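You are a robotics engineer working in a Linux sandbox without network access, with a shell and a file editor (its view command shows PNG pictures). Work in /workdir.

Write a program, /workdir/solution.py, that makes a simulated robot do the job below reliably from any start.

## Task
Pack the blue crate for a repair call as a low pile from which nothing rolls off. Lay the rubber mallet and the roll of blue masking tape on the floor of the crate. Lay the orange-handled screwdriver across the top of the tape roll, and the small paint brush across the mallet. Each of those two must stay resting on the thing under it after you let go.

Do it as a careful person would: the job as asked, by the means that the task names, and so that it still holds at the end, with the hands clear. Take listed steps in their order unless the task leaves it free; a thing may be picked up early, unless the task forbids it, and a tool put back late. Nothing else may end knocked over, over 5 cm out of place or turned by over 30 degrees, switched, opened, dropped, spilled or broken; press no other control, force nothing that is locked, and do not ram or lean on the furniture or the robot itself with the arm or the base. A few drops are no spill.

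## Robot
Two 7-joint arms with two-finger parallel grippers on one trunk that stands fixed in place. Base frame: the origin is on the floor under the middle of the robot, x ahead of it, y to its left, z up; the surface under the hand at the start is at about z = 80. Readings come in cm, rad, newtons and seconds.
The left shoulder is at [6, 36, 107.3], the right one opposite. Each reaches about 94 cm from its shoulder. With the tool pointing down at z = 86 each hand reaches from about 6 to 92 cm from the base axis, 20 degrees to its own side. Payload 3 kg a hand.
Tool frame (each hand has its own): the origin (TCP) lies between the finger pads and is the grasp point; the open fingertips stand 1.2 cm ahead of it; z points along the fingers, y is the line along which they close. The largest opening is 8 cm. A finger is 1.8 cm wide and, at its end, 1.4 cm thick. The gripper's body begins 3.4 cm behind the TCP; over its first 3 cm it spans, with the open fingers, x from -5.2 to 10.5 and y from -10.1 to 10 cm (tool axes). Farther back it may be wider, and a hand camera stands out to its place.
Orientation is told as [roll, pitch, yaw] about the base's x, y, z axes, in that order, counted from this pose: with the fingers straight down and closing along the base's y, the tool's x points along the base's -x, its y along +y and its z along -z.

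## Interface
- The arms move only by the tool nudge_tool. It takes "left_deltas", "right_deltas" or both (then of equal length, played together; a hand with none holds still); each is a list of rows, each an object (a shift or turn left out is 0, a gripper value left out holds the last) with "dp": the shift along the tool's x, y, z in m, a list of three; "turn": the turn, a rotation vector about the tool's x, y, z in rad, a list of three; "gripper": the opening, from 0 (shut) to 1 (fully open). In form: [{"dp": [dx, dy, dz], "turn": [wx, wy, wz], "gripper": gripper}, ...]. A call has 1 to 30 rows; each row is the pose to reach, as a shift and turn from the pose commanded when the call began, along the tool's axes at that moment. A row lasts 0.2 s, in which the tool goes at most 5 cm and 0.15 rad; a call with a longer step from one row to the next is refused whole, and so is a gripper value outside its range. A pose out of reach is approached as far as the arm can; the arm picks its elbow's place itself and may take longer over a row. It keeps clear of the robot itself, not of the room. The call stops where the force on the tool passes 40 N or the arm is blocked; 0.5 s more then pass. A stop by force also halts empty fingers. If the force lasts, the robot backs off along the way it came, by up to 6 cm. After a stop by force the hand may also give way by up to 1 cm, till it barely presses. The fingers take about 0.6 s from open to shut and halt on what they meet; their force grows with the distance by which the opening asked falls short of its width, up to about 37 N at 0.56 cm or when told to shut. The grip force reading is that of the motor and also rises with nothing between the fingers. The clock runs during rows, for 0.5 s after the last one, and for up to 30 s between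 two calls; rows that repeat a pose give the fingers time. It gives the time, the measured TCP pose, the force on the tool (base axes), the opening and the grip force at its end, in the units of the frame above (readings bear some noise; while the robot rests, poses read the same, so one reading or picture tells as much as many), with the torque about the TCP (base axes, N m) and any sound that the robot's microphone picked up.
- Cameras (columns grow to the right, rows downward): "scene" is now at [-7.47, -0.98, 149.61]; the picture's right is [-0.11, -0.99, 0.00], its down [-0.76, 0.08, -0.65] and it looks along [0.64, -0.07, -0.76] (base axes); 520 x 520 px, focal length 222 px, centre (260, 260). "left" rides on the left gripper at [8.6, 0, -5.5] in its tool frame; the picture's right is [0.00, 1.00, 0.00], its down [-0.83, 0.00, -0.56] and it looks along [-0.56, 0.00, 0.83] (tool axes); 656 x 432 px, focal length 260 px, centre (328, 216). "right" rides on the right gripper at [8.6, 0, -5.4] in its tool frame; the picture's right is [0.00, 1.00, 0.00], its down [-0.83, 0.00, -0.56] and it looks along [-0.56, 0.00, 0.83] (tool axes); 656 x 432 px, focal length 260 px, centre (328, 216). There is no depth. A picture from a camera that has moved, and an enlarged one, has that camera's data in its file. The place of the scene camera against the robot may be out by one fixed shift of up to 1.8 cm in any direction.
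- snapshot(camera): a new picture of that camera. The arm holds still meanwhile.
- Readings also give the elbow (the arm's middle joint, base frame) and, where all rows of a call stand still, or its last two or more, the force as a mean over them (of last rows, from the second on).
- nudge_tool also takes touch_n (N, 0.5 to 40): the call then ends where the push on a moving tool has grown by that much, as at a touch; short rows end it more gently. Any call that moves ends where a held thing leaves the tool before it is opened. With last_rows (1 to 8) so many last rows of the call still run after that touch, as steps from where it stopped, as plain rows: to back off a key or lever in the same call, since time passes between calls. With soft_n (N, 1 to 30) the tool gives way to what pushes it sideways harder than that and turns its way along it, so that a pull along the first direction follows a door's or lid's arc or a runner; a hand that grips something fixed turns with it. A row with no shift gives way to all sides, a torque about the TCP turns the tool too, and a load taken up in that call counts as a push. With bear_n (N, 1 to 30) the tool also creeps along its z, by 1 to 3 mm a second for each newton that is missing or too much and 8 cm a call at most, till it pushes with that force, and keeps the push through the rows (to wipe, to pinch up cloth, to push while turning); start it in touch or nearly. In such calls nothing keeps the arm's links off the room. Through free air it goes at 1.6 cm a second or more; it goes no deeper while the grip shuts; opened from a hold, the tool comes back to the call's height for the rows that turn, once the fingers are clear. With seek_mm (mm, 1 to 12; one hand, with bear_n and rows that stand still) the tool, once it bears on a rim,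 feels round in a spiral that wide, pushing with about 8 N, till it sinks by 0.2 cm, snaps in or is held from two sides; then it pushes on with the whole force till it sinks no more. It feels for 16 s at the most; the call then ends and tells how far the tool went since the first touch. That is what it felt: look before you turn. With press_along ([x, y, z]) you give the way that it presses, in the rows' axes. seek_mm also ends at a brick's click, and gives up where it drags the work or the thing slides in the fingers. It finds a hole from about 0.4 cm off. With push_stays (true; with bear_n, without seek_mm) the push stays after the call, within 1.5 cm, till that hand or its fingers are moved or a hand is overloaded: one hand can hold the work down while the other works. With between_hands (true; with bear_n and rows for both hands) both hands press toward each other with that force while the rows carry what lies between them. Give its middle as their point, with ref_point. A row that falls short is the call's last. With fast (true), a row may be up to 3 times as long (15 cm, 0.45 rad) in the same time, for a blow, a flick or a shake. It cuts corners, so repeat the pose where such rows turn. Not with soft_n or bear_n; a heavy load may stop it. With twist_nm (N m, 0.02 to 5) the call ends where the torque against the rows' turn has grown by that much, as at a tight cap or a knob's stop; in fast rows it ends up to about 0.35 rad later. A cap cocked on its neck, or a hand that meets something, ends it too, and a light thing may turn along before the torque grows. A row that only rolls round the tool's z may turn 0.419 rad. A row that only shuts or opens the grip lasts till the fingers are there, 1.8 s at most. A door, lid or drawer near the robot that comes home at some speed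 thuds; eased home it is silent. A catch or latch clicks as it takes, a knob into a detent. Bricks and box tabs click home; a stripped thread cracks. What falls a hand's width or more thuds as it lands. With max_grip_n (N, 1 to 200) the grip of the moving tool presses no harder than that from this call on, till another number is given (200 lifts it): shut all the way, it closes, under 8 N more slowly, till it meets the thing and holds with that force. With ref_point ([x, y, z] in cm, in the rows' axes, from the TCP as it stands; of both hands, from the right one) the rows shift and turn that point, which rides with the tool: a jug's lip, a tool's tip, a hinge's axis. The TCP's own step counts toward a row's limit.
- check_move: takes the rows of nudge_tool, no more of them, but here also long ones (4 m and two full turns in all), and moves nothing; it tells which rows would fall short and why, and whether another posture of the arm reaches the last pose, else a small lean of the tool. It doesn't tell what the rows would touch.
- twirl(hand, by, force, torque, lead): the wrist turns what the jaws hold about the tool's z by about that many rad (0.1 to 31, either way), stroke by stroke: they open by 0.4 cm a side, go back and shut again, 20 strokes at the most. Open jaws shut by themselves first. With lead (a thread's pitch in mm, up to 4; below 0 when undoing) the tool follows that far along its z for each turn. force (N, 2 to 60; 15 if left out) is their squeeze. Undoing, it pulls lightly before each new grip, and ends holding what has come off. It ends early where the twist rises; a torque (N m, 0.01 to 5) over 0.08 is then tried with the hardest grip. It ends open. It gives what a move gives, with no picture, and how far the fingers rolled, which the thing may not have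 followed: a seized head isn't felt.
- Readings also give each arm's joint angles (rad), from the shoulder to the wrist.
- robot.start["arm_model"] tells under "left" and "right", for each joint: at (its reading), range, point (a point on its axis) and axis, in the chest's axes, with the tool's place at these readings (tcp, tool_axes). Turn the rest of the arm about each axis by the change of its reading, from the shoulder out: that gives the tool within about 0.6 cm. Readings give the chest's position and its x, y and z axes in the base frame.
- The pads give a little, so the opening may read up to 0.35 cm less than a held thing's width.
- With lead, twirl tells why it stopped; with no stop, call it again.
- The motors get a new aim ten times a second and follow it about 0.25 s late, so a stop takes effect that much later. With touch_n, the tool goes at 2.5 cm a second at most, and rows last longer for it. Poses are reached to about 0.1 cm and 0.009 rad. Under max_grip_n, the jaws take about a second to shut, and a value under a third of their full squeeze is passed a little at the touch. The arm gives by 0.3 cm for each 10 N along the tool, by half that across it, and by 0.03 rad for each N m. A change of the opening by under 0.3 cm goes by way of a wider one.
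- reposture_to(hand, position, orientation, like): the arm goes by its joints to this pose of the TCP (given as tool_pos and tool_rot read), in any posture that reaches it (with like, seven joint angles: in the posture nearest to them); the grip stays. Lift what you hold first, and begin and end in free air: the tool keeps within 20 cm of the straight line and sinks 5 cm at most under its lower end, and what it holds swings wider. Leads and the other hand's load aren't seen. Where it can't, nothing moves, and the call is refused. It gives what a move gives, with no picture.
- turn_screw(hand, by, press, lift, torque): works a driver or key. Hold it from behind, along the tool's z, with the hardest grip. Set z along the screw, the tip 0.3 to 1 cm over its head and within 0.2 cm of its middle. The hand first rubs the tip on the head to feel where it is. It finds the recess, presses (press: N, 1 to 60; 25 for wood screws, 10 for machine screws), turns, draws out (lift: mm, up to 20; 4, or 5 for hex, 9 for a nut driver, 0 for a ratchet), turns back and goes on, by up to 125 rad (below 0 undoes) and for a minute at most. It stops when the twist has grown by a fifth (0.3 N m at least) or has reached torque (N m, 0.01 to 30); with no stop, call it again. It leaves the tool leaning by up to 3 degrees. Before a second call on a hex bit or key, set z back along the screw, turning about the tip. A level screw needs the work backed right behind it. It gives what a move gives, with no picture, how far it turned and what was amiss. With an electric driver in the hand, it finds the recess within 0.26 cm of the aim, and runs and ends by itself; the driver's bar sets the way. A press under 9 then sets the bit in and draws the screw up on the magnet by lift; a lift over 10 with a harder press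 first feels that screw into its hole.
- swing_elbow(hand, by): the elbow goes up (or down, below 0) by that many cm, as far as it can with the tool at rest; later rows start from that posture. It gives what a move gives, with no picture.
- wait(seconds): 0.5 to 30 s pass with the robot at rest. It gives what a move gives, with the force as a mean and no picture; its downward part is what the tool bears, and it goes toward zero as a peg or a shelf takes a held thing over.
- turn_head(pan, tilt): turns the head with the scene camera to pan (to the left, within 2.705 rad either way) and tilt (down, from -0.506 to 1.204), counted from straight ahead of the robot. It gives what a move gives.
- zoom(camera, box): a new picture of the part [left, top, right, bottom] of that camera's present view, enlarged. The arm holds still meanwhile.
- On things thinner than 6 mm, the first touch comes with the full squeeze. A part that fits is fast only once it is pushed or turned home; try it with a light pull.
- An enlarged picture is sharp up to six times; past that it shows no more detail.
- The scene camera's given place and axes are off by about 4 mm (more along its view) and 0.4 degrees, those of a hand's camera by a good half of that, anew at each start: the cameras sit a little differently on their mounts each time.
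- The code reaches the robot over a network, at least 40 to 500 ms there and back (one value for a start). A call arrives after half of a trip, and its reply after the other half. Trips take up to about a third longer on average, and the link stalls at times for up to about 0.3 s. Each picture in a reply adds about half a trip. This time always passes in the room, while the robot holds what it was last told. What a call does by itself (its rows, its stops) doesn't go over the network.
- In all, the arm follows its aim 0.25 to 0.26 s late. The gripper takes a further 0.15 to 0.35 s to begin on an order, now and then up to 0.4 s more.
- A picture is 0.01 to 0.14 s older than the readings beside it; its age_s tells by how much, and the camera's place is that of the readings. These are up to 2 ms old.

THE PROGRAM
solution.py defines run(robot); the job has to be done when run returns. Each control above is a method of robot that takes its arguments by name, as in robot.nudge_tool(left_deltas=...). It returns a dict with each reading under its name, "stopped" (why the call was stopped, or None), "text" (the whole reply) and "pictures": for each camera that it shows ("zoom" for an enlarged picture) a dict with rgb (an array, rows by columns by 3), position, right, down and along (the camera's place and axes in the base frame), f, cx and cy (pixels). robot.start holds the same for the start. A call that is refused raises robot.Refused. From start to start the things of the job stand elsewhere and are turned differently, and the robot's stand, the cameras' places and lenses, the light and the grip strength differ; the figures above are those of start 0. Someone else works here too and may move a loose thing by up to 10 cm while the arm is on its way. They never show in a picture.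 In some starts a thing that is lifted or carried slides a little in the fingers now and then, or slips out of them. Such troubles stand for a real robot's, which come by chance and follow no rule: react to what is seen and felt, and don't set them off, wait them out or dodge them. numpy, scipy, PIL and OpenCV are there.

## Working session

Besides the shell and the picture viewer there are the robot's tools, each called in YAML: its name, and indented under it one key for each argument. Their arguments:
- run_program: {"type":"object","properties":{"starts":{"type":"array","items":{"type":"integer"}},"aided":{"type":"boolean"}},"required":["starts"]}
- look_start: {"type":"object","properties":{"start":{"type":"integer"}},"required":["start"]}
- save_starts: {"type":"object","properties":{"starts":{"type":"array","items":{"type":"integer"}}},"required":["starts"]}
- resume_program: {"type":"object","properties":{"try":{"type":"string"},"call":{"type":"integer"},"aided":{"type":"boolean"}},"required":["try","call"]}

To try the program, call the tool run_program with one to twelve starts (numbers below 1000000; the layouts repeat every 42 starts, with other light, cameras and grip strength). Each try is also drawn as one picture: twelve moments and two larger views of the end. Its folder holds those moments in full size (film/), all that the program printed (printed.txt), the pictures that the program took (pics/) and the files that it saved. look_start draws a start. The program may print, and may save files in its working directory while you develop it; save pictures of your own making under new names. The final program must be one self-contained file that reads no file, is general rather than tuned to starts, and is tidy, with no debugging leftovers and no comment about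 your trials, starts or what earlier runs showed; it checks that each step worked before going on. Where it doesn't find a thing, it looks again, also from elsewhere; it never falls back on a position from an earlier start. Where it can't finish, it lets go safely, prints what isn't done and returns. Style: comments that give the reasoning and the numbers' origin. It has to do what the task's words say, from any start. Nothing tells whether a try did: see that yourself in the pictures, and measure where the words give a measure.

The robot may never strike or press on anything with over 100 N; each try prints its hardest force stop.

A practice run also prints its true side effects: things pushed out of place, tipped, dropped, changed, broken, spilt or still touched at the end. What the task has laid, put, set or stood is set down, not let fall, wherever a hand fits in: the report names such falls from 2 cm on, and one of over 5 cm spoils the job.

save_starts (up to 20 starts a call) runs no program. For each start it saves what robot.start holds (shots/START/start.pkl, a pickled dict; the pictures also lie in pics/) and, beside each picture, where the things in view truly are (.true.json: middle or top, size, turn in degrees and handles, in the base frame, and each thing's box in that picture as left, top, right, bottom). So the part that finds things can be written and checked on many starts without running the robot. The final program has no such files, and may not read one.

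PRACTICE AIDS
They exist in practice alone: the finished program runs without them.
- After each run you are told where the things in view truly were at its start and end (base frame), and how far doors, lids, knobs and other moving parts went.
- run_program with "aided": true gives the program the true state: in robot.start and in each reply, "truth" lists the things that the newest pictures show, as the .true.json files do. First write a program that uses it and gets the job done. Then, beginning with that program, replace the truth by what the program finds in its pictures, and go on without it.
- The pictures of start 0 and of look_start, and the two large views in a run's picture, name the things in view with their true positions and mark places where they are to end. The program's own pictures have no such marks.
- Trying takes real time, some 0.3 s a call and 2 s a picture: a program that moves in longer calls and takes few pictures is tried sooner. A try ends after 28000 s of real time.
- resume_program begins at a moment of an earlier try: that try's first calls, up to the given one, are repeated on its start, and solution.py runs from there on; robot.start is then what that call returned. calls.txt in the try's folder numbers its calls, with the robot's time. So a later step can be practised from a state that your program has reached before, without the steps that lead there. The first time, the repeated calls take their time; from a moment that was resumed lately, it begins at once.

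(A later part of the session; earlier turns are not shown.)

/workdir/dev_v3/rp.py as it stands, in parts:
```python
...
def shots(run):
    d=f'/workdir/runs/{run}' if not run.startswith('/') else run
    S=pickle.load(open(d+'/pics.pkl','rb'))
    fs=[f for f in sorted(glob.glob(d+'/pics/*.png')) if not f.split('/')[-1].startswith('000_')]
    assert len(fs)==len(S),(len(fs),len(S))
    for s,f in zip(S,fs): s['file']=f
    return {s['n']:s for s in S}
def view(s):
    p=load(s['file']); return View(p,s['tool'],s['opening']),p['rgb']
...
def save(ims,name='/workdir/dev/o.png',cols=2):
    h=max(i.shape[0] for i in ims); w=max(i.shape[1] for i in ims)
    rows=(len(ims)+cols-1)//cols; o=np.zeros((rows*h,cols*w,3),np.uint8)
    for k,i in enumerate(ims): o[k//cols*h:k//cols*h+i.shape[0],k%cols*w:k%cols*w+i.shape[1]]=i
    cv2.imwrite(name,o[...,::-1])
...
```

```bash
cd /workdir; for s in 0 15 18; do echo == $s; grep -vE " crate | held |ADVANCE| below |stop  |FIND" runs/017_start$s/log.txt | cut -c1-175 | awk '!/neither/ || c++<2' | head -64; done
```

```text
== 0
[9 13s]  see mallet True q0.79/1.00 n9 (65.75,20.32,81.96 y-179.0 p-0.9 r0.0) ERR s0.15 l-0.32 y1.0 tz82.9 tilt0
[9 13s]  see tape True q0.94/1.00 n9 (65.47,32.32,81.23 y-175.9 p-0.5 r-0.0) ERR s0.32 l0.43 y0.0 tz81.2 tilt0
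[9 13s]  see screwdriver True q0.64/0.91 n9 (96.67,-46.69,81.33 y-0.1 p2.8 r-0.0) ERR s-0.43 l0.21 y-0.1 tz81.5 tilt0
[9 13s]  see brush True q0.78/1.00 n9 (59.68,-35.15,80.60 y-172.4 p0.0 r-0.0) ERR s-0.29 l-0.01 y-0.4 tz80.6 tilt0
[10 31s] PICK mallet left c8.7 o8.0 tilt19 (59.49,22.32,82.28 y-179.0 p-18.1 r6.6) at [ 6.2 -0.   0.5] stop None
[14 40s]  see mallet True q0.81/0.58 n1 (65.88,19.79,82.08 y-179.2 p-1.3 r0.0) ERR s0.02 l0.21 y0.8 tz82.9 tilt0
[17 47s]  see mallet True q0.64/0.60 n1 (65.85,19.86,82.06 y-179.1 p-2.7 r0.0) ERR s0.05 l0.14 y0.9 tz82.9 tilt0
[20 53s]  gripped 2.43 (-5.97,0.12,1.27 y-2.7 p17.0 r-6.9)
[23 58s] FORCED DROP mallet inside by -7.7 (65.74,20.67,99.76 y-177.1 p-1.2 r0.1)
[25 62s] SETBACK the mallet slipped out of the fingers
[34 84s]  see mallet True q0.67/1.00 n17 (69.61,14.30,82.22 y-179.1 p-5.3 r0.3) ERR s-0.59 l-0.35 y4.9 tz83.2 tilt122
[34 84s] STROKE mallet left c6.1 (61.45,14.35,85.62 y-80.7 p-43.5 r-16.6) (58.94,19.57,85.56 y-86.0 p-30.8 r-12.3)
[37 96s]  see mallet False q0.15/0.39 n1 (68.57,11.37,82.17 y178.7 p-4.1 r0.2) ERR s0.25 l2.65 y2.7 tz83.2 tilt122
[37 96s] SETBACK the mallet is not where it was
[48 121s]  see mallet True q0.67/1.00 n19 (69.65,14.32,82.22 y-179.0 p-5.2 r0.3) ERR s-0.63 l-0.37 y5.0 tz83.2 tilt122
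[48 121s] STROKE mallet left c6.1 (61.48,14.37,85.61 y-80.7 p-43.5 r-16.6) (58.98,19.58,85.54 y-86.0 p-30.8 r-12.3)
[51 134s]  see mallet True q0.77/0.30 n1 (69.07,13.90,82.62 y174.7 p-13.3 r1.5) ERR s-0.07 l0.09 y-1.3 tz83.2 tilt122
[54 140s]  see mallet True q0.51/0.53 n1 (68.86,13.83,82.79 y158.8 p-17.9 r7.0) ERR s0.13 l0.18 y-17.2 tz83.2 tilt122
[54 140s] SETBACK the mallet lies elsewhere now
[56 145s] STROKE mallet left c2.9 (62.60,15.45,87.43 y-90.0 p-34.4 r0.0) (62.60,21.90,87.43 y-90.0 p-34.4 r0.0)
[59 151s]  see mallet True q0.81/0.76 n1 (69.14,14.18,82.83 y174.4 p-13.4 r7.9) ERR s-0.13 l-0.19 y-1.6 tz83.2 tilt122
[59 151s] SETBACK the mallet lies elsewhere now
[59 151s] STROKE mallet left c4.6 (61.20,14.98,87.22 y-83.6 p-37.5 r-14.6) (61.20,21.08,87.22 y-83.6 p-37.5 r-14.6)
[62 157s]  see mallet True q0.81/0.49 n1 (69.10,14.23,82.87 y176.5 p-11.7 r9.3) ERR s-0.08 l-0.24 y0.5 tz83.2 tilt122
[65 162s]  see mallet True q0.72/0.62 n1 (69.08,14.35,83.07 y170.2 p-15.1 r19.8) ERR s-0.05 l-0.36 y-5.8 tz83.2 tilt122
[68 171s]  ended (61.67,21.79,87.05 y-88.0 p-37.8 r-14.5)
[74 181s]  see mallet True q0.75/1.00 n1 (69.17,14.63,82.12 y-179.8 p-3.8 r0.1) ERR s-0.13 l-0.64 y4.2 tz83.2 tilt122
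[74 181s] SETBACK the mallet did not follow the stroke
[74 181s] STROKE mallet left c5.6 (61.84,14.36,85.02 y-90.0 p-34.4 r0.0) (59.51,19.99,85.02 y-90.0 p-34.4 r0.0)
[77 191s]  see mallet True q0.65/0.65 n1 (68.89,13.58,82.12 y-178.4 p-4.7 r-0.1) ERR s0.08 l0.43 y5.6 tz83.2 tilt122
[77 191s] SETBACK there is less room for the hand at the mallet than it seemed
[77 191s] SETBACK the mallet lies where neither hand can get at it
[88 218s]  see mallet True q0.66/1.00 n17 (69.65,14.33,82.22 y-179.1 p-5.5 r0.3) ERR s-0.62 l-0.38 y4.9 tz83.2 tilt122
[88 218s] STROKE mallet left c6.1 (61.99,14.15,85.84 y-78.7 p-31.8 r-31.8) (59.30,19.44,85.72 y-84.8 p-23.1 r-23.1)
[91 230s]  see mallet True q0.64/0.43 n1 (68.44,13.78,82.20 y-179.3 p-6.3 r0.1) ERR s0.54 l0.26 y4.7 tz83.2 tilt122
[94 235s]  see mallet True q0.60/0.47 n1 (69.32,14.14,83.01 y167.0 p-15.9 r12.9) ERR s-0.31 l-0.16 y-9.0 tz83.2 tilt122
[94 235s] SETBACK the mallet lies elsewhere now
[96 240s] STROKE mallet left c3.2 (62.67,15.00,87.39 y90.0 p34.4 r0.0) (62.67,21.45,87.39 y90.0 p34.4 r0.0)
[100 253s]  see mallet True q0.68/0.95 n1 (68.57,14.45,82.97 y178.0 p-3.7 r21.8) ERR s0.46 l-0.42 y2.0 tz83.2 tilt122
[100 253s] SETBACK the mallet lies elsewhere now
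[100 253s] STROKE mallet left c5.0 (60.45,14.43,86.28 y-78.7 p-31.8 r-31.8) (62.92,20.39,86.28 y-78.7 p-31.8 r-31.8)
[104 265s]  see mallet True q0.83/0.39 n1 (68.98,14.44,82.96 y178.0 p-9.5 r22.0) ERR s0.05 l-0.43 y2.0 tz83.2 tilt122
[107 270s]  see mallet True q0.70/0.49 n1 (69.22,14.26,83.06 y170.5 p-13.6 r26.5) ERR s-0.20 l-0.27 y-5.5 tz83.2 tilt122
[110 280s]  ended (64.33,20.57,83.04 y-88.2 p-32.2 r-30.1)
[116 290s]  see mallet True q0.77/1.00 n1 (68.97,14.60,82.06 y-179.8 p-3.6 r0.1) ERR s0.08 l-0.59 y4.2 tz83.2 tilt122
[116 290s] SETBACK the mallet did not follow the stroke
[116 290s] STROKE mallet left c6.5 (61.90,14.03,84.90 y-90.0 p-48.1 r0.0) (59.43,19.61,84.93 y-90.0 p-33.7 r0.0)
[119 300s]  see mallet False q0.71/0.14 n1 (69.13,15.11,82.25 y174.4 p-19.0 r2.2) ERR s-0.05 l-1.11 y-1.6 tz83.2 tilt122
[119 300s] SETBACK the mallet is not where it was
[130 325s]  see mallet True q0.67/1.00 n21 (69.62,14.24,82.22 y-179.0 p-5.2 r0.3) ERR s-0.60 l-0.28 y5.0 tz83.2 tilt122
[130 325s] STROKE mallet left c6.4 (61.95,14.04,85.80 y-78.7 p-31.8 r-31.8) (59.26,19.33,85.69 y-84.8 p-23.1 r-23.1)
[133 337s]  see mallet True q0.78/0.37 n1 (68.74,13.98,82.32 y176.1 p-12.9 r2.4) ERR s0.26 l0.04 y0.1 tz83.2 tilt122
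[136 343s]  see mallet True q0.54/0.53 n1 (69.08,13.67,82.36 y163.6 p-20.1 r11.4) ERR s-0.10 l0.32 y-12.4 tz83.2 tilt122
[136 343s] SETBACK the mallet lies elsewhere now
[138 348s] STROKE mallet left c3.4 (62.78,14.83,87.24 y90.0 p34.4 r0.0) (62.78,21.28,87.24 y90.0 p34.4 r0.0)
[142 361s]  see mallet True q0.68/0.95 n1 (68.52,14.51,82.41 y178.2 p-3.8 r17.8) ERR s0.52 l-0.48 y2.2 tz83.2 tilt122
[142 361s] SETBACK the mallet lies elsewhere now
[142 361s] STROKE mallet left c5.4 (60.32,15.27,85.56 y99.3 p43.5 r16.6) (57.98,20.90,85.56 y99.3 p43.5 r16.6)
[145 368s]  see mallet True q0.77/0.72 n1 (68.38,14.46,82.38 y178.9 p-8.8 r21.0) ERR s0.65 l-0.42 y2.9 tz83.2 tilt122
[148 373s]  see mallet True q0.75/0.59 n1 (68.10,14.56,82.35 y179.3 p-11.2 r25.1) ERR s0.94 l-0.50 y3.3 tz83.2 tilt122
[149 374s] SETBACK the hand touched something over the mallet
[152 382s] END real 587 tries {'mallet': (15, 0), 'tape': (0, 0), 'screwdriver': (0, 0), 'brush': (0, 0)}
== 15
[9 14s]  see mallet True q0.83/1.00 n9 (65.77,20.03,81.98 y-179.8 p-3.0 r0.0) ERR s0.23 l-0.03 y0.2 tz82.9 tilt0
[9 14s]  see tape True q0.98/1.00 n9 (60.55,32.71,81.28 y-40.3 p-0.9 r0.3) ERR s-0.13 l-0.14 y0.0 tz81.2 tilt0
[9 14s]  see screwdriver True q0.55/1.00 n9 (75.97,-40.97,81.36 y174.0 p2.4 r-0.0) ERR s-0.36 l-0.16 y-1.0 tz81.5 tilt0
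[9 14s]  see brush True q0.87/1.00 n9 (55.21,-43.78,80.62 y74.9 p0.0 r-0.1) ERR s-0.08 l-0.03 y-0.1 tz80.6 tilt0
[9 14s] PICK mallet right c1.1 o5.0 tilt0 (58.30,20.00,82.67 y-179.8 p0.4 r0.0) at [7.5 0.  0.3] stop None
[13 37s]  see mallet True q0.87/0.69 n1 (65.79,19.96,82.11 y-180.0 p-1.8 r-0.1) ERR s0.21 l0.04 y0.0 tz82.9 tilt0
[16 44s]  see mallet True q0.75/0.51 n1 (65.85,19.92,82.12 y180.0 p-3.7 r-0.0) ERR s0.15 l0.08 y-0.0 tz82.9 tilt0
[19 51s]  gripped 2.27 (-7.39,0.21,-0.73 y-0.4 p-3.4 r0.3)
[22 59s] FORCED DROP mallet inside by -2.2 (63.78,0.82,102.21 y106.7 p-3.1 r-0.0)
[24 62s] SETBACK the mallet slipped out of the fingers
[34 85s]  see mallet True q0.86/0.98 n27 (61.92,9.39,93.48 y93.8 p56.3 r-4.4) ERR s-0.06 l0.39 y-3.2 tz93.6 tilt55
[35 95s] PICK mallet right c4.6 o5.0 tilt49 (61.63,13.07,88.48 y95.8 p46.1 r-13.8) at [6.2 0.  0.3] stop None
[36 100s]    stop stopped in row 24 (right hand): the force on the tool passed its limit at 58 N (the readings are from after the stop); the commanded pose is now the m [58.08
[36 100s] SETBACK the right arm was stopped on its way
[36 100s] PICK mallet right c4.6 o5.0 tilt49 (61.63,13.07,88.48 y95.8 p46.1 r-13.8) at [6.2 0.  0.3] stop None
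[39 105s]  see mallet True q0.88/0.77 n1 (63.20,9.41,93.50 y104.7 p54.5 r-1.2) ERR s-0.13 l0.24 y-0.3 tz93.7 tilt56
[39 105s] SETBACK the mallet lies elsewhere now
[39 105s] PICK mallet right c3.6 o5.0 tilt46 (62.22,13.13,88.63 y105.2 p44.2 r-11.0) at [6.2 0.  0.3] stop None
[42 109s]  see mallet True q0.89/0.80 n1 (63.29,9.33,93.33 y104.9 p53.9 r-1.6) ERR s-0.23 l0.17 y-0.1 tz93.7 tilt56
[45 113s]  see mallet True q0.89/0.66 n1 (63.28,9.36,93.04 y104.8 p53.3 r-1.4) ERR s-0.20 l0.18 y-0.2 tz93.7 tilt56
[48 119s]  gripped 2.41 (-6.01,-0.27,0.67 y2.3 p10.2 r13.7)
[60 144s]  down (65.59,-13.15,82.70 y-56.6 p-3.4 r0.0) dz0.33
[67 155s]  see mallet True q0.82/0.80 n1 (65.69,-13.36,82.67 y-56.9 p-2.8 r-0.4) ERR s0.21 l0.21 y0.1 tz83.5 tilt0
[68 161s] PICK tape left c0.8 o4.4 tilt1 (64.79,30.70,81.66 y64.7 p-0.1 r-0.9) at [0.  4.7 0.3] stop None
[71 167s]  see tape True q1.00/1.00 n1 (60.58,32.61,81.32 y-39.4 p0.9 r0.4) ERR s-0.02 l-0.12 y0.0 tz81.2 tilt0
[74 174s]  see tape True q1.00/0.86 n1 (60.53,32.70,81.37 y-38.0 p1.2 r0.3) ERR s-0.12 l-0.17 y0.0 tz81.2 tilt0
[77 180s]  gripped 1.88 (0.24,4.68,-0.35 y180.0 p0.2 r0.2)
[80 187s] FORCED DROP tape inside by -3.8 (64.72,16.06,104.20 y-146.9 p0.0 r0.6)
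[82 191s] SETBACK the tape slipped out of the fingers
[86 200s]  see tape True q0.98/1.00 n3 (62.02,25.80,81.28 y140.0 p-0.5 r-0.7) ERR s-0.30 l-0.01 y0.0 tz81.2 tilt0
[86 200s] PICK tape right c0.4 o4.4 tilt7 (61.19,21.17,81.60 y-10.1 p-6.8 r0.8) at [0.  4.7 0.4] stop None
[89 206s]  see tape True q1.00/1.00 n1 (62.09,25.66,81.31 y138.3 p0.6 r-0.4) ERR s-0.17 l0.08 y0.0 tz81.2 tilt0
[92 213s]  see tape True q0.99/0.95 n1 (62.11,25.66,81.33 y133.7 p0.1 r-0.3) ERR s-0.16 l0.10 y0.0 tz81.2 tilt0
[95 219s]  gripped 1.81 (-0.09,4.86,-0.49 y179.9 p-6.8 r0.2)
[106 243s]  down (70.06,-4.12,81.85 y-137.2 p-0.0 r0.0) dz0.06
[113 252s]  see tape True q0.99/1.00 n1 (70.23,-4.05,81.85 y-136.0 p1.4 r0.1) ERR s-0.23 l0.13 y0.0 tz81.8 tilt0
[113 252s] PICK screwdriver right c1.7 o5.8 tilt9 (80.91,-41.58,82.12 y-5.6 p-0.1 r9.2) at [-5.   0.   0.6] stop None
[116 258s]  see screwdriver True q0.80/0.82 n1 (75.82,-40.97,81.31 y174.4 p3.5 r0.0) ERR s-0.21 l-0.15 y-0.6 tz81.5 tilt0
[119 266s]  see screwdriver True q0.85/1.00 n1 (83.43,-41.17,81.36 y171.9 p2.3 r-0.1) ERR s-0.01 l-0.14 y-0.1 tz81.5 tilt0
[119 266s] SETBACK the screwdriver lies elsewhere now
[121 270s] PICK screwdriver right c2.3 o5.8 tilt17 (88.26,-41.98,82.30 y-10.0 p-13.6 r9.2) at [-4.9 -0.   0.8] stop None
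[124 273s]  see screwdriver True q0.76/0.67 n1 (83.53,-41.18,81.33 y171.5 p3.9 r-0.0) ERR s-0.11 l-0.14 y-0.5 tz81.5 tilt0
[127 280s]  see screwdriver True q0.86/0.72 n1 (83.49,-41.20,81.31 y171.7 p2.5 r-0.0) ERR s-0.08 l-0.11 y-0.3 tz81.5 tilt0
[130 286s]  gripped 3.15 (-5.06,0.04,0.27 y179.8 p-11.7 r-0.2)
[132 290s] SETBACK the screwdriver slipped out of the fingers
[140 304s]  see screwdriver True q0.74/1.00 n18 (83.12,-40.09,81.37 y175.2 p2.6 r0.1) ERR s-0.23 l0.07 y1.2 tz81.5 tilt22
[140 304s] PICK screwdriver right c2.5 o5.8 tilt17 (88.00,-40.61,82.29 y-6.7 p-13.9 r9.1) at [-4.9  0.   0.7] stop None
[143 308s]  see screwdriver True q0.76/0.67 n1 (83.01,-39.99,81.33 y175.1 p4.1 r-0.0) ERR s-0.11 l-0.02 y1.1 tz81.5 tilt22
[146 316s]  see screwdriver True q0.87/0.71 n1 (82.93,-40.05,81.32 y175.4 p3.0 r-0.0) ERR s-0.03 l0.05 y1.4 tz81.5 tilt22
[149 322s]  gripped 3.31 (-4.93,-0.11,0.27 y179.7 p-11.5 r-0.0)
[152 329s] FORCED DROP screwdriver inside by 1.3 (77.74,-30.28,102.62 y-131.1 p3.1 r-5.9)
[154 333s] SETBACK the screwdriver slipped out of the fingers
[157 337s]  see screwdriver True q0.69/0.86 n8 (73.80,-29.93,81.85 y-166.1 p3.8 r0.1) ERR s-0.54 l0.34 y2.9 tz81.8 tilt101
[157 337s] SETBACK the screwdriver lies where neither hand can get at it
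[160 341s]  see screwdriver True q0.70/0.88 n8 (73.74,-29.95,81.91 y-165.9 p4.0 r-0.9) ERR s-0.49 l0.35 y3.1 tz81.8 tilt101
[160 341s] SETBACK the screwdriver lies where neither hand can get at it
[163 345s]  see screwdriver True q0.70/0.86 n8 (73.75,-29.92,81.91 y-165.9 p3.8 r0.1) ERR s-0.50 l0.32 y3.1 tz81.8 tilt101
[166 349s]  see screwdriver True q0.69/0.88 n8 (73.73,-29.97,81.91 y-166.1 p3.6 r0.1) ERR s-0.47 l0.37 y2.9 tz81.8 tilt101
[169 353s]  see screwdriver True q0.67/0.86 n8 (73.76,-29.93,81.92 y-165.8 p4.3 r0.1) ERR s-0.50 l0.33 y3.2 tz81.8 tilt101
[172 357s]  see screwdriver True q0.69/0.88 n8 (73.80,-30.00,81.85 y-166.4 p3.7 r0.1) ERR s-0.53 l0.41 y2.6 tz81.8 tilt101
[175 361s]  see screwdriver True q0.68/0.88 n8 (73.74,-29.96,81.91 y-166.3 p3.7 r0.1) ERR s-0.48 l0.36 y2.7 tz81.8 tilt101
[178 364s]  see screwdriver True q0.71/0.87 n8 (73.74,-29.98,81.91 y-165.8 p3.8 r0.1) ERR s-0.47 l0.37 y3.2 tz81.8 tilt101
[181 368s]  see screwdriver True q0.70/0.88 n8 (73.81,-29.99,81.85 y-166.1 p3.9 r0.1) ERR s-0.54 l0.40 y2.9 tz81.8 tilt101
[184 372s]  see screwdriver True q0.68/0.88 n8 (73.74,-29.96,81.91 y-166.0 p3.7 r0.1) ERR s-0.48 l0.36 y3.0 tz81.8 tilt101
== 18
[9 15s]  see mallet True q0.78/1.00 n8 (75.88,21.36,82.05 y179.2 p-1.2 r0.2) ERR s0.12 l0.04 y-0.8 tz82.9 tilt0
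[9 15s]  see tape True q0.91/1.00 n9 (94.47,36.09,81.26 y153.2 p0.8 r-0.3) ERR s0.14 l-0.15 y0.0 tz81.2 tilt0
[9 15s]  see screwdriver True q0.67/1.00 n9 (93.11,-37.72,81.30 y30.4 p2.7 r0.0) ERR s-0.23 l0.57 y0.4 tz81.5 tilt0
[9 15s]  see brush True q0.84/1.00 n9 (71.54,-44.41,80.60 y85.1 p0.1 r-0.2) ERR s-0.24 l0.34 y0.1 tz80.6 tilt0
[10 35s] PICK mallet left c0.8 o5.0 tilt5 (68.39,21.46,82.51 y179.2 p-4.6 r0.2) at [7.5 0.  0.3] stop None
[14 45s]  see mallet True q0.89/0.65 n1 (75.48,21.63,82.10 y-179.6 p-0.6 r-0.4) ERR s0.52 l-0.23 y0.4 tz82.9 tilt0
[17 52s]  see mallet True q0.78/0.50 n1 (75.54,21.56,82.06 y-179.7 p-1.8 r-0.3) ERR s0.46 l-0.16 y0.3 tz82.9 tilt0
[20 59s]  gripped 2.3 (-7.51,-0.02,0.37 y0.1 p3.7 r0.2)
[23 66s] FORCED DROP mallet inside by -2.9 (72.38,9.50,103.20 y170.6 p-2.2 r0.1)
[25 70s] SETBACK the mallet slipped out of the fingers
[34 96s]  see mallet True q0.80/1.00 n17 (81.90,17.16,81.95 y162.2 p-1.5 r0.2) ERR s-0.60 l0.27 y-0.8 tz81.3 tilt173
[34 96s] PICK mallet left c1.4 o5.0 tilt14 (74.77,19.45,82.45 y162.2 p-11.8 r6.9) at [ 7.5 -0.   0.3] stop None
[38 111s]  see mallet True q0.89/0.62 n1 (80.96,17.90,82.14 y162.8 p-0.2 r0.4) ERR s0.51 l-0.16 y-0.2 tz81.3 tilt173
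[41 118s]  see mallet True q0.73/0.50 n1 (81.00,17.83,82.06 y162.8 p-1.8 r0.4) ERR s0.45 l-0.11 y-0.2 tz81.3 tilt173
[44 125s]  gripped 2.32 (-7.38,0.03,0.97 y-0.9 p10.2 r-6.7)
[55 152s]  down (68.16,-3.53,82.70 y-25.7 p-3.4 r-0.0) dz-0.35
[62 162s]  see mallet True q0.79/0.81 n1 (68.20,-3.72,82.69 y-25.2 p-0.4 r0.5) ERR s0.59 l-0.30 y0.8 tz81.9 tilt173
[62 162s] PICK tape left c3.1 o4.4 tilt28 (91.78,39.95,81.77 y-146.5 p28.1 r0.5) at [-0.1  4.7  0.6] stop None
[65 170s]  see tape True q0.99/0.97 n1 (94.31,36.43,81.17 y158.0 p-0.4 r-0.4) ERR s-0.22 l-0.06 y0.0 tz81.2 tilt0
[68 178s]  see tape True q0.82/0.79 n1 (94.28,36.45,81.16 y167.9 p-1.3 r-0.5) ERR s-0.26 l-0.08 y0.0 tz81.2 tilt0
[71 184s]  gripped 1.9 (0.19,4.70,-0.58 y180.0 p27.2 r0.0)
[74 196s] FORCED DROP tape inside by -2.2 (65.26,9.21,107.17 y-178.0 p0.1 r-0.2)
[76 200s] SETBACK the tape slipped out of the fingers
[80 210s]  see tape True q0.95/1.00 n3 (66.43,30.32,81.24 y62.3 p-0.0 r-0.0) ERR s0.46 l-0.26 y0.0 tz81.2 tilt180
[81 216s] PICK tape left c0.0 o4.4 tilt0 (67.46,34.91,81.54 y-12.7 p-0.0 r0.0) at [0.  4.7 0.3] stop None
[84 221s]  see tape True q0.99/1.00 n1 (67.02,30.44,81.18 y69.1 p-0.4 r0.4) ERR s0.19 l0.28 y0.0 tz81.2 tilt180
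[87 228s]  see tape True q0.98/0.88 n1 (66.99,30.54,81.13 y79.3 p-1.1 r0.2) ERR s0.10 l0.23 y0.0 tz81.2 tilt180
[90 235s]  gripped 1.9 (0.01,-4.72,-0.43 y-0.3 p0.1 r0.2)
[101 260s]  down (59.07,-9.35,81.85 y-109.8 p-0.0 r0.0) dz0.02
[108 272s]  see tape True q0.95/1.00 n1 (59.00,-9.26,81.94 y-105.9 p1.2 r-0.1) ERR s0.01 l0.28 y0.0 tz81.8 tilt180
[109 279s] PICK screwdriver right c3.5 o5.8 tilt14 (88.80,-40.21,81.96 y31.7 p-13.3 r-4.6) at [-5.  -0.   0.4] stop None
[112 285s]  see screwdriver True q0.85/1.00 n1 (93.27,-38.18,81.29 y30.1 p2.9 r0.0) ERR s-0.33 l0.10 y0.1 tz81.5 tilt0
[115 292s]  see screwdriver True q0.85/1.00 n1 (93.04,-38.31,81.21 y30.0 p4.0 r-0.0) ERR s-0.59 l0.10 y0.0 tz81.5 tilt0
[118 300s]  gripped 3.21 (4.79,-0.08,-1.88 y0.0 p16.0 r0.0)
[121 309s] FORCED DROP screwdriver inside by 1.2 (70.54,-19.47,104.55 y129.8 p3.6 r-2.3)
[123 312s] SETBACK the screwdriver slipped out of the fingers
[126 319s]  see screwdriver True q0.70/1.00 n9 (75.20,-18.71,81.91 y163.9 p3.7 r0.1) ERR s0.16 l0.16 y-0.1 tz81.4 tilt173
[126 319s] SETBACK the screwdriver lies where neither hand can get at it
[129 323s]  see screwdriver True q0.71/1.00 n9 (75.20,-18.73,81.91 y163.7 p3.6 r0.1) ERR s0.16 l0.18 y-0.3 tz81.4 tilt173
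[129 323s] SETBACK the screwdriver lies where neither hand can get at it
[132 327s]  see screwdriver True q0.71/1.00 n9 (75.21,-18.69,81.90 y163.9 p3.6 r0.1) ERR s0.15 l0.14 y-0.1 tz81.4 tilt173
[135 331s]  see screwdriver True q0.72/1.00 n8 (75.22,-18.70,81.91 y163.8 p3.6 r0.1) ERR s0.15 l0.15 y-0.2 tz81.4 tilt173
[138 335s]  see screwdriver True q0.71/1.00 n9 (75.20,-18.71,81.91 y163.8 p3.7 r0.1) ERR s0.17 l0.16 y-0.2 tz81.4 tilt173
[141 339s]  see screwdriver True q0.71/1.00 n9 (75.22,-18.70,81.90 y163.9 p3.5 r0.1) ERR s0.14 l0.15 y-0.1 tz81.4 tilt173
[144 343s]  see screwdriver True q0.69/1.00 n8 (75.21,-18.69,81.90 y163.9 p3.5 r0.1) ERR s0.16 l0.14 y-0.1 tz81.4 tilt173
[147 348s]  see screwdriver True q0.70/1.00 n9 (75.20,-18.69,81.91 y163.7 p3.6 r0.1) ERR s0.16 l0.14 y-0.3 tz81.4 tilt173
[150 352s]  see screwdriver True q0.72/1.00 n9 (75.19,-18.72,81.90 y163.8 p3.6 r0.1) ERR s0.17 l0.17 y-0.2 tz81.4 tilt173
[153 356s]  see screwdriver True q0.71/1.00 n9 (75.18,-18.71,81.91 y163.7 p3.8 r0.1) ERR s0.18 l0.16 y-0.3 tz81.4 tilt173
[156 360s]  see screwdriver True q0.71/1.00 n8 (75.21,-18.70,81.90 y163.8 p3.5 r0.1) ERR s0.16 l0.15 y-0.2 tz81.4 tilt173
[159 364s]  see screwdriver True q0.72/1.00 n9 (75.20,-18.68,81.90 y164.0 p3.5 r0.1) ERR s0.17 l0.14 y-0.0 tz81.4 tilt173
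[162 368s]  see screwdriver True q0.71/1.00 n8 (75.18,-18.71,81.91 y163.7 p3.7 r0.1) ERR s0.18 l0.16 y-0.3 tz81.4 tilt173
[163 374s] END real 599 tries {'mallet': (2, 1), 'tape': (2, 1), 'screwdriver': (15, 0), 'brush': (0, 0)}
```

```bash
cd /workdir/dev && cat t10.py; python - <<'E'
from rp import *
ims=[]
for run,ns in (('017_start0',(-1,-3)),('017_start15',(-1,)),('017_start18',(-1,)),('017_start11',(-30,)),('017_start1',(-2,))):
    S=shots(run); N=sorted(S)
    for k in ns:
        s=S[N[k]]; ims.append(view(s)[1]); print(run,N[k],len(N))
save(ims)
E
```

```text
from rp import *
import sys
# last two pictures of runs, cropped round a thing
name=sys.argv[1]; ims=[]
for run in sys.argv[2:]:
    S=shots(run); N=sorted(S)
    for n in N[-2:]:
        s=S[n]; v,rgb=view(s); P=s['est'][name]
        c=v.project(P[None,:3,3])[0].astype(int); x0=int(np.clip(c[0]-110,0,656-220)); y0=int(np.clip(c[1]-110,0,432-220))
        ims.append(over(s,[],scale=3,box=(x0,y0,x0+220,y0+220)))
save(ims,cols=2 if len(ims)<5 else 4)
017_start0 148 38
017_start0 142 38
017_start15 187 45
017_start18 162 39
017_start11 326 107
017_start1 376 78
```

View /workdir/dev/o.png

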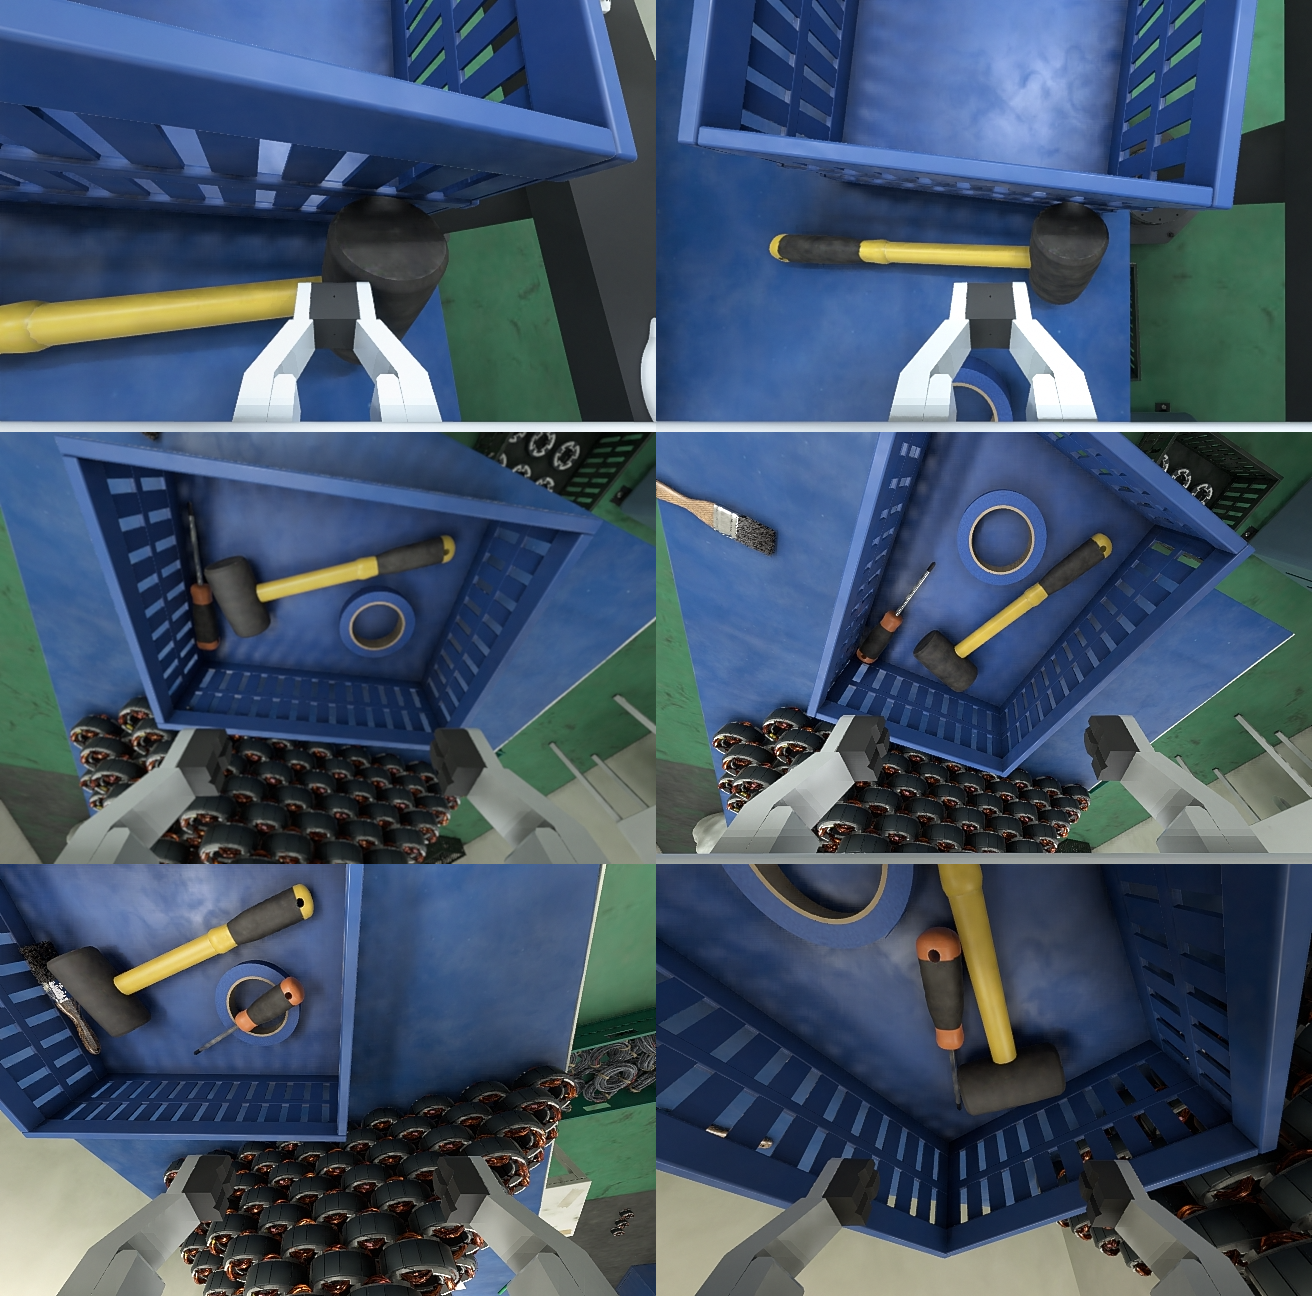

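```bash
cd /workdir && grep -vE " crate |ADVANCE| below |FIND" runs/017_start12/log.txt | cut -c1-165 | sed -n '8,62p'; for s in 11 1; do echo == $s; grep -E "FORCED|SETBACK|STROKE|PICK|DRAG" -A1 runs/017_start$s/log.txt | grep -vE "^--|ADVANCE|FIND| stop  | crate " | cut -c1-160 | sed -n '3,36p'; done
```

```text
[20 57s]  gripped 2.33 (-6.05,0.24,1.58 y-2.3 p16.9 r-7.2)
[23 66s] FORCED DROP mallet inside by 3.7 (76.04,9.98,105.49 y-83.5 p-2.5 r0.1)
[25 70s] SETBACK the mallet slipped out of the fingers
[29 80s]  see mallet True q0.83/0.75 n8 (75.95,2.20,93.19 y-72.1 p54.4 r2.6) ERR s-0.27 l-0.30 y5.9 tz94.0 tilt54
[29 80s] PICK mallet right c3.3 o5.0 tilt45 (77.11,-1.47,88.32 y-73.2 p44.1 r7.5) at [6.2 0.  0.3] stop None
[32 89s]  see mallet True q0.85/0.79 n1 (76.32,2.49,93.35 y-77.5 p51.5 r-1.0) ERR s-0.47 l0.12 y0.5 tz94.0 tilt54
[35 94s]  see mallet True q0.85/0.63 n1 (76.35,2.42,93.02 y-77.5 p50.8 r-1.0) ERR s-0.40 l0.14 y0.5 tz94.0 tilt54
[38 100s]  gripped 2.33 (-6.14,0.03,0.83 y-0.8 p10.4 r-6.5)
[42 110s]  held mallet (-6.17,0.18,0.47 y-1.1 p6.2 r-6.6) open2.33 ERR s0.46 l0.13 y0.2 tz110.7 tilt6
[44 113s]  held mallet (-6.11,0.13,0.97 y-0.7 p9.7 r-6.4) open2.32 ERR s0.33 l0.14 y-0.6 tz100.6 tilt3
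[47 120s]  held mallet (-6.11,0.05,0.96 y-0.2 p9.3 r-6.3) open2.32 ERR s0.45 l0.09 y-0.1 tz86.3 tilt1
[49 125s]    stop  [77.99, -7.51, 82.96] [0.3, -0.5, -3.2]
[49 125s]  down (71.97,-5.83,82.70 y-14.4 p-3.4 r0.0) dz-0.14
[56 134s]  see mallet True q0.83/0.81 n1 (71.88,-5.87,82.63 y-13.7 p-0.9 r0.1) ERR s0.36 l0.12 y0.3 tz83.5 tilt0
[57 140s] PICK tape left c0.4 o4.4 tilt7 (85.04,37.35,81.65 y-26.5 p-7.4 r0.9) at [0.  4.7 0.3] stop None
[60 146s]  see tape True q0.99/1.00 n1 (83.34,32.92,81.21 y166.9 p-0.5 r-0.1) ERR s-0.25 l0.05 y0.0 tz81.2 tilt0
[63 153s]  see tape False q-0.00/0.95 n1 (83.34,33.07,81.25 y166.8 p0.0 r0.0) ERR s-9.34 l-3.09 y0.0 tz81.2 tilt0
[63 153s] SETBACK the tape is not where it was
[69 168s]  see tape True q0.95/1.00 n3 (73.67,30.38,81.27 y-74.8 p0.9 r0.5) ERR s0.24 l-0.07 y0.0 tz81.2 tilt0
[70 173s] PICK tape left c0.4 o4.4 tilt6 (78.21,29.17,81.56 y-104.8 p-5.8 r-0.1) at [0.  4.7 0.3] stop None
[73 179s]  see tape True q0.99/1.00 n1 (73.83,30.07,81.21 y-75.9 p0.4 r0.2) ERR s0.06 l0.23 y0.0 tz81.2 tilt0
[76 186s]  see tape True q1.00/0.95 n1 (73.88,30.08,81.15 y-75.4 p0.2 r0.3) ERR s0.02 l0.22 y0.0 tz81.2 tilt0
[79 192s]  gripped 1.56 (0.05,-4.54,-0.20 y-0.2 p7.0 r-0.1)
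[82 200s] FORCED DROP tape inside by -1.9 (68.57,6.89,105.11 y-85.5 p0.9 r0.1)
[84 204s] SETBACK the tape slipped out of the fingers
[88 215s]  see tape True q0.98/1.00 n3 (65.96,24.70,81.26 y140.0 p-0.1 r-0.4) ERR s0.14 l0.00 y0.0 tz81.2 tilt180
[89 220s] PICK tape left c0.4 o4.4 tilt6 (70.22,22.71,81.56 y-115.0 p-6.5 r0.0) at [0.  4.7 0.3] stop None
[92 226s]  see tape True q0.99/1.00 n1 (66.09,24.50,81.20 y144.3 p0.2 r-0.3) ERR s0.01 l0.20 y0.0 tz81.2 tilt180
[95 234s]  see tape True q1.00/0.94 n1 (66.11,24.50,81.15 y155.4 p0.3 r-0.2) ERR s-0.01 l0.20 y0.0 tz81.2 tilt180
[98 239s]  gripped 1.82 (-0.14,-4.73,-0.53 y-0.2 p6.9 r0.2)
[102 247s]  held tape (0.30,-4.60,-0.68 y-0.1 p2.4 r1.0) open1.79 ERR s0.17 l0.33 y0.0 tz106.2 tilt178
[104 249s]  held tape (0.26,-4.57,-0.70 y-0.1 p2.9 r1.1) open1.84 ERR s0.07 l0.31 y0.0 tz106.1 tilt178
[106 250s]  held tape (0.26,-4.55,-0.71 y-0.1 p3.0 r1.1) open1.84 ERR s0.07 l0.29 y0.0 tz106.1 tilt178
[108 251s]  held tape (0.22,-4.54,-0.70 y-0.1 p3.6 r1.0) open1.84 ERR s0.07 l0.29 y0.0 tz106.0 tilt178
[108 251s] SETBACK the tape does not stay still in the fingers
[111 256s] SETBACK the tape slipped out of the fingers
[112 257s]    stop stopped in row 2 (left hand): the held thing left the tool; the commanded pose is now the measured one [74.82, 17.82, 99.86] [1.0, 1.8, 0.6]
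[112 257s] SETBACK the left arm was stopped on its way
[120 278s]  see tape True q0.97/1.00 n9 (68.93,14.97,81.25 y-174.6 p0.2 r0.1) ERR s-0.24 l0.03 y0.0 tz81.2 tilt180
[120 278s] PICK tape left c0.4 o4.4 tilt7 (73.56,14.18,81.56 y-99.6 p-6.9 r0.2) at [0.  4.7 0.3] stop None
[123 284s]  see tape True q0.99/1.00 n1 (68.77,14.73,81.20 y-170.9 p0.5 r-0.2) ERR s0.01 l0.18 y0.0 tz81.2 tilt180
[126 291s]  see tape True q1.00/0.95 n1 (68.78,14.69,81.15 y-163.9 p0.4 r-0.1) ERR s0.00 l0.22 y0.0 tz81.2 tilt180
[129 298s]  gripped 1.8 (-0.08,-4.71,-0.35 y0.1 p7.1 r0.1)
[133 304s]  held tape (0.39,-4.60,-0.46 y0.3 p5.1 r0.5) open1.8 ERR s0.16 l0.32 y0.0 tz104.8 tilt180
[135 306s]  held tape (0.40,-4.57,-0.48 y0.3 p5.2 r0.6) open1.8 ERR s0.12 l0.30 y0.0 tz104.8 tilt180
[137 307s]  held tape (0.43,-4.60,-0.51 y0.1 p4.9 r0.2) open1.8 ERR s0.22 l0.38 y0.0 tz104.7 tilt180
[139 308s]  held tape (0.39,-4.57,-0.53 y0.1 p5.5 r0.3) open1.8 ERR s0.12 l0.30 y0.0 tz104.7 tilt180
[139 308s] SETBACK the tape does not stay still in the fingers
[143 313s]  held tape (0.36,-4.54,-0.55 y0.1 p5.4 r0.5) open1.8 ERR s0.12 l0.33 y0.0 tz99.1 tilt179
[146 320s]  held tape (0.32,-4.55,-0.53 y0.1 p6.4 r0.2) open1.8 ERR s0.09 l0.24 y0.0 tz86.5 tilt178
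[148 325s]    stop  [75.44, 16.98, 81.65] [-0.3, -0.2, -0.2]
[148 325s]  down (71.00,16.00,81.25 y-83.1 p-0.0 r0.0) dz-0.07
[153 333s]  see tape True q0.99/1.00 n1 (70.90,16.14,81.21 y-86.0 p0.6 r0.1) ERR s0.11 l0.26 y0.0 tz81.2 tilt180
[153 333s] PICK tape left c0.4 o4.4 tilt6 (75.34,17.67,81.56 y-71.0 p-6.3 r0.3) at [-0.   4.7  0.3] stop None
[156 336s]  see tape True q0.99/1.00 n1 (70.94,16.14,81.21 y-87.9 p0.7 r0.0) ERR s0.07 l0.28 y0.0 tz81.2 tilt180
== 11
[23 62s] FORCED DROP mallet inside by 6.8 (79.22,10.95,103.71 y-157.6 p-3.4 r-0.2)
[25 64s] SETBACK the mallet slipped out of the fingers
[30 86s] STROKE mallet left c3.1 (72.28,8.81,89.04 y174.8 p14.6 r-37.5) (72.28,2.36,89.04 y174.8 p14.6 r-37.5)
[34 95s]  see mallet True q0.85/0.83 n1 (77.41,8.65,91.49 y-164.2 p40.6 r-1.0) ERR s-0.26 l0.23 y0.8 tz92.6 tilt45
[46 120s] SETBACK the mallet did not follow the stroke
[46 120s] STROKE mallet left c3.1 (71.77,8.81,89.28 y140.2 p-14.6 r-37.5) (71.77,2.36,89.28 y140.2 p-14.6 r-37.5)
[50 134s]  see mallet True q0.75/0.77 n1 (77.86,8.75,91.27 y-165.5 p38.4 r-0.4) ERR s-0.31 l-0.18 y1.5 tz92.4 tilt43
[63 162s] SETBACK the mallet did not follow the stroke
[63 162s] PICK mallet left c6.7 o8.0 tilt26 (72.69,5.31,86.20 y-167.4 p21.9 r-14.2) at [ 7.5 -0.   0.3] stop None
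[66 171s]  see mallet True q0.84/0.83 n1 (78.20,8.09,91.40 y-167.8 p39.3 r-1.1) ERR s-0.25 l0.27 y0.2 tz92.3 tilt43
[90 214s] PICK tape left c0.9 o4.4 tilt1 (66.72,35.36,81.54 y-18.3 p-1.2 r0.5) at [-0.   4.7  0.3] stop None
[93 219s]  see tape True q1.00/1.00 n1 (68.28,39.70,81.28 y163.7 p0.7 r-0.1) ERR s-0.30 l0.09 y0.0 tz81.2 tilt0
[102 240s] FORCED DROP tape inside by -1.7 (73.52,15.92,105.91 y151.3 p0.6 r-0.5)
[104 244s] SETBACK the tape slipped out of the fingers
[109 260s] PICK tape left c0.9 o4.4 tilt1 (82.30,29.94,81.52 y21.4 p-0.9 r0.4) at [0.  4.7 0.3] stop None
[112 267s]  see tape True q1.00/1.00 n1 (80.18,34.21,81.27 y-155.9 p0.5 r-0.1) ERR s0.20 l0.27 y0.0 tz81.2 tilt180
[138 320s] PICK screwdriver right c2.0 o5.8 tilt8 (81.94,-46.88,81.92 y41.5 p6.9 r-4.6) at [-5.   0.   0.4] stop None
[141 325s]  see screwdriver True q0.82/1.00 n1 (85.62,-43.35,81.30 y41.3 p2.8 r-0.0) ERR s0.26 l-0.03 y-0.7 tz81.5 tilt0
[150 346s] FORCED DROP screwdriver inside by -3.3 (84.31,-28.59,102.87 y1.1 p2.6 r-1.4)
[152 348s] SETBACK the screwdriver slipped out of the fingers
[158 357s] PICK screwdriver right c9.1 o3.2 tilt5 (85.29,-32.18,81.69 y172.7 p0.6 r-4.5) at [7.5 0.  0.6] stop (74.00,-39.50,81.28 y-7.1 p1.7 r4.5)
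[162 368s]  see screwdriver True q0.82/1.00 n1 (76.92,-31.07,81.36 y-6.7 p3.3 r0.0) ERR s-0.56 l-0.31 y-2.7 tz81.1 tilt115
[168 380s] DRAG (74.00,-39.50,81.28 y-7.1 p1.7 r4.5)
[174 392s]  see screwdriver True q0.82/1.00 n1 (73.93,-39.41,81.33 y-6.9 p3.6 r-0.0) ERR s-0.55 l-0.35 y-2.9 tz81.1 tilt115
[174 392s] PICK screwdriver right c1.6 o5.8 tilt12 (69.02,-38.92,82.23 y173.9 p-8.1 r-9.1) at [-5.  -0.   0.6] stop None
[177 395s]  see screwdriver True q0.84/0.72 n1 (74.09,-39.42,81.33 y-6.8 p4.1 r0.0) ERR s-0.39 l-0.35 y-2.8 tz81.1 tilt115
[185 412s] SETBACK the screwdriver slipped out of the fingers
[190 423s] PICK screwdriver right c2.1 o5.8 tilt11 (69.38,-38.79,82.21 y172.7 p-6.9 r-9.0) at [-5.   0.   0.7] stop None
[193 431s]  see screwdriver True q0.84/0.76 n1 (73.69,-39.42,81.36 y-9.0 p4.0 r-0.0) ERR s-0.37 l-0.36 y-3.0 tz81.1 tilt115
[202 451s] SETBACK the screwdriver slipped out of the fingers
[205 457s] PICK screwdriver right c1.5 o5.8 tilt8 (70.37,-40.85,81.91 y-177.9 p-7.0 r4.5) at [-5.   0.   0.4] stop None
[208 466s]  see screwdriver True q0.83/0.76 n1 (74.84,-40.86,81.35 y1.8 p4.0 r-0.0) ERR s-0.36 l0.05 y0.8 tz81.5 tilt22
[232 514s] PICK brush right c1.4 o6.1 tilt1 (59.65,-46.05,81.48 y170.3 p0.5 r0.3) at [2.5 0.  0.9] stop None
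[235 522s]  see brush True q0.83/1.00 n1 (61.72,-46.38,80.64 y169.7 p-0.7 r-0.0) ERR s-0.01 l-0.02 y-0.3 tz80.6 tilt0
== 1
[36 92s] PICK mallet right c0.9 o5.0 tilt6 (59.74,18.70,82.68 y154.2 p-5.6 r-0.3) at [7.5 0.  0.3] stop None
[39 99s]  see mallet True q0.87/0.63 n1 (66.81,15.63,82.09 y153.7 p-2.5 r-0.2) ERR s0.14 l-0.07 y-0.3 tz82.9 tilt0
[48 118s] FORCED DROP mallet inside by -4.9 (67.33,7.69,100.51 y123.4 p-2.2 r-0.1)
[50 121s] SETBACK the mallet slipped out of the fingers
[68 164s] PICK mallet left c3.7 o8.0 tilt1 (65.72,17.73,83.69 y-126.7 p-0.1 r-1.3) at [13.1 -3.2  0.5] stop (66.50,15.50,82.12 y143.3 p-4.7 r0.1)
[71 173s]  see mallet True q0.78/1.00 n1 (74.23,6.82,82.09 y143.7 p-2.7 r0.2) ERR s-0.27 l0.14 y0.7 tz82.9 tilt0
[77 185s] DRAG (66.50,15.50,82.12 y143.3 p-4.7 r0.1)
[83 198s]  see mallet True q0.78/1.00 n1 (66.65,15.20,82.09 y143.6 p-2.1 r0.1) ERR s-0.30 l0.15 y0.6 tz82.9 tilt0
[84 205s] PICK mallet right c1.4 o5.0 tilt6 (60.63,19.64,82.67 y143.5 p-5.6 r0.1) at [7.5 0.  0.3] stop None
[87 213s]  see mallet True q0.88/0.66 n1 (66.46,15.62,82.13 y142.5 p-2.3 r-0.3) ERR s0.10 l-0.07 y-0.5 tz82.9 tilt0
[113 266s] PICK tape left c0.8 o4.4 tilt6 (74.51,36.74,81.58 y-159.2 p-5.8 r0.3) at [0.  4.7 0.3] stop None
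[116 274s]  see tape True q0.98/1.00 n1 (76.00,31.72,81.30 y-83.9 p-0.8 r-0.3) ERR s-0.28 l0.10 y0.0 tz81.2 tilt0
[125 294s] FORCED DROP tape inside by -3.5 (70.76,9.99,104.76 y9.3 p-0.8 r-0.4)
[127 297s] SETBACK the tape slipped out of the fingers
[139 324s] PICK tape left c0.8 o4.4 tilt6 (74.18,19.04,81.60 y170.9 p-5.8 r1.1) at [0.  4.7 0.4] stop None
[143 334s]  see tape True q1.00/1.00 n1 (73.08,13.88,81.28 y-99.0 p-0.3 r-0.2) ERR s0.31 l0.04 y0.0 tz81.2 tilt180
[168 388s] PICK screwdriver right c1.0 o5.8 tilt14 (73.51,-52.74,81.91 y34.4 p13.7 r-0.1) at [-5.   0.   0.4] stop None
[171 393s]  see screwdriver True q0.76/1.00 n1 (78.48,-49.87,81.28 y32.9 p3.1 r-0.1) ERR s0.05 l-0.24 y-1.1 tz81.5 tilt0
[180 414s] FORCED DROP screwdriver inside by 3.8 (71.28,-25.28,106.86 y-43.8 p3.9 r0.4)
[182 417s] SETBACK the screwdriver slipped out of the fingers
[191 428s] STROKE screwdriver right c4.9 (65.98,-21.57,85.47 y-143.1 p-27.8 r27.8) (68.88,-18.88,85.33 y-138.8 p-20.0 r20.0)
[195 441s]  see screwdriver True q0.80/0.58 n1 (71.39,-24.93,81.90 y-41.7 p2.3 r0.1) ERR s-0.20 l0.05 y0.3 tz82.1 tilt0
[208 469s] STROKE screwdriver right c9.4 (68.35,-20.01,85.31 y38.6 p37.5 r-14.6) (70.83,-17.01,85.20 y42.2 p26.5 r-10.7)
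[211 476s]  see screwdriver True q0.62/0.83 n1 (73.92,-23.26,81.87 y-39.8 p1.7 r-0.0) ERR s0.36 l-0.30 y-3.8 tz81.9 tilt79
[227 501s] STROKE screwdriver right c9.0 (69.96,-18.65,85.24 y40.8 p31.4 r-12.5) (72.11,-15.28,85.08 y43.1 p22.1 r-9.0)
[232 507s]  see screwdriver True q0.75/0.84 n1 (75.41,-21.24,81.89 y-35.8 p2.1 r-0.0) ERR s0.25 l0.01 y-0.8 tz81.4 tilt171
[246 528s] SETBACK the screwdriver did not follow the stroke
[248 531s] STROKE screwdriver right c8.8 (68.27,-17.83,85.17 y92.5 p25.3 r10.2) (71.03,-14.60,85.17 y92.5 p25.3 r10.2)
[253 539s]  see screwdriver True q0.80/0.97 n1 (74.99,-21.23,81.92 y-40.4 p2.7 r0.0) ERR s0.03 l0.11 y-0.4 tz81.4 tilt173
[269 563s] STROKE screwdriver right c8.9 (70.22,-15.75,85.10 y91.4 p19.0 r7.7) (73.44,-12.98,85.10 y91.4 p19.0 r7.7)
[274 569s]  see screwdriver True q0.76/0.85 n1 (76.10,-19.99,81.90 y-49.4 p2.3 r0.0) ERR s0.00 l0.51 y2.6 tz81.8 tilt101
[288 590s] SETBACK the screwdriver did not follow the stroke
[290 593s] SETBACK the screwdriver lies where neither hand can get at it
[297 602s] SETBACK the screwdriver lies where neither hand can get at it
```

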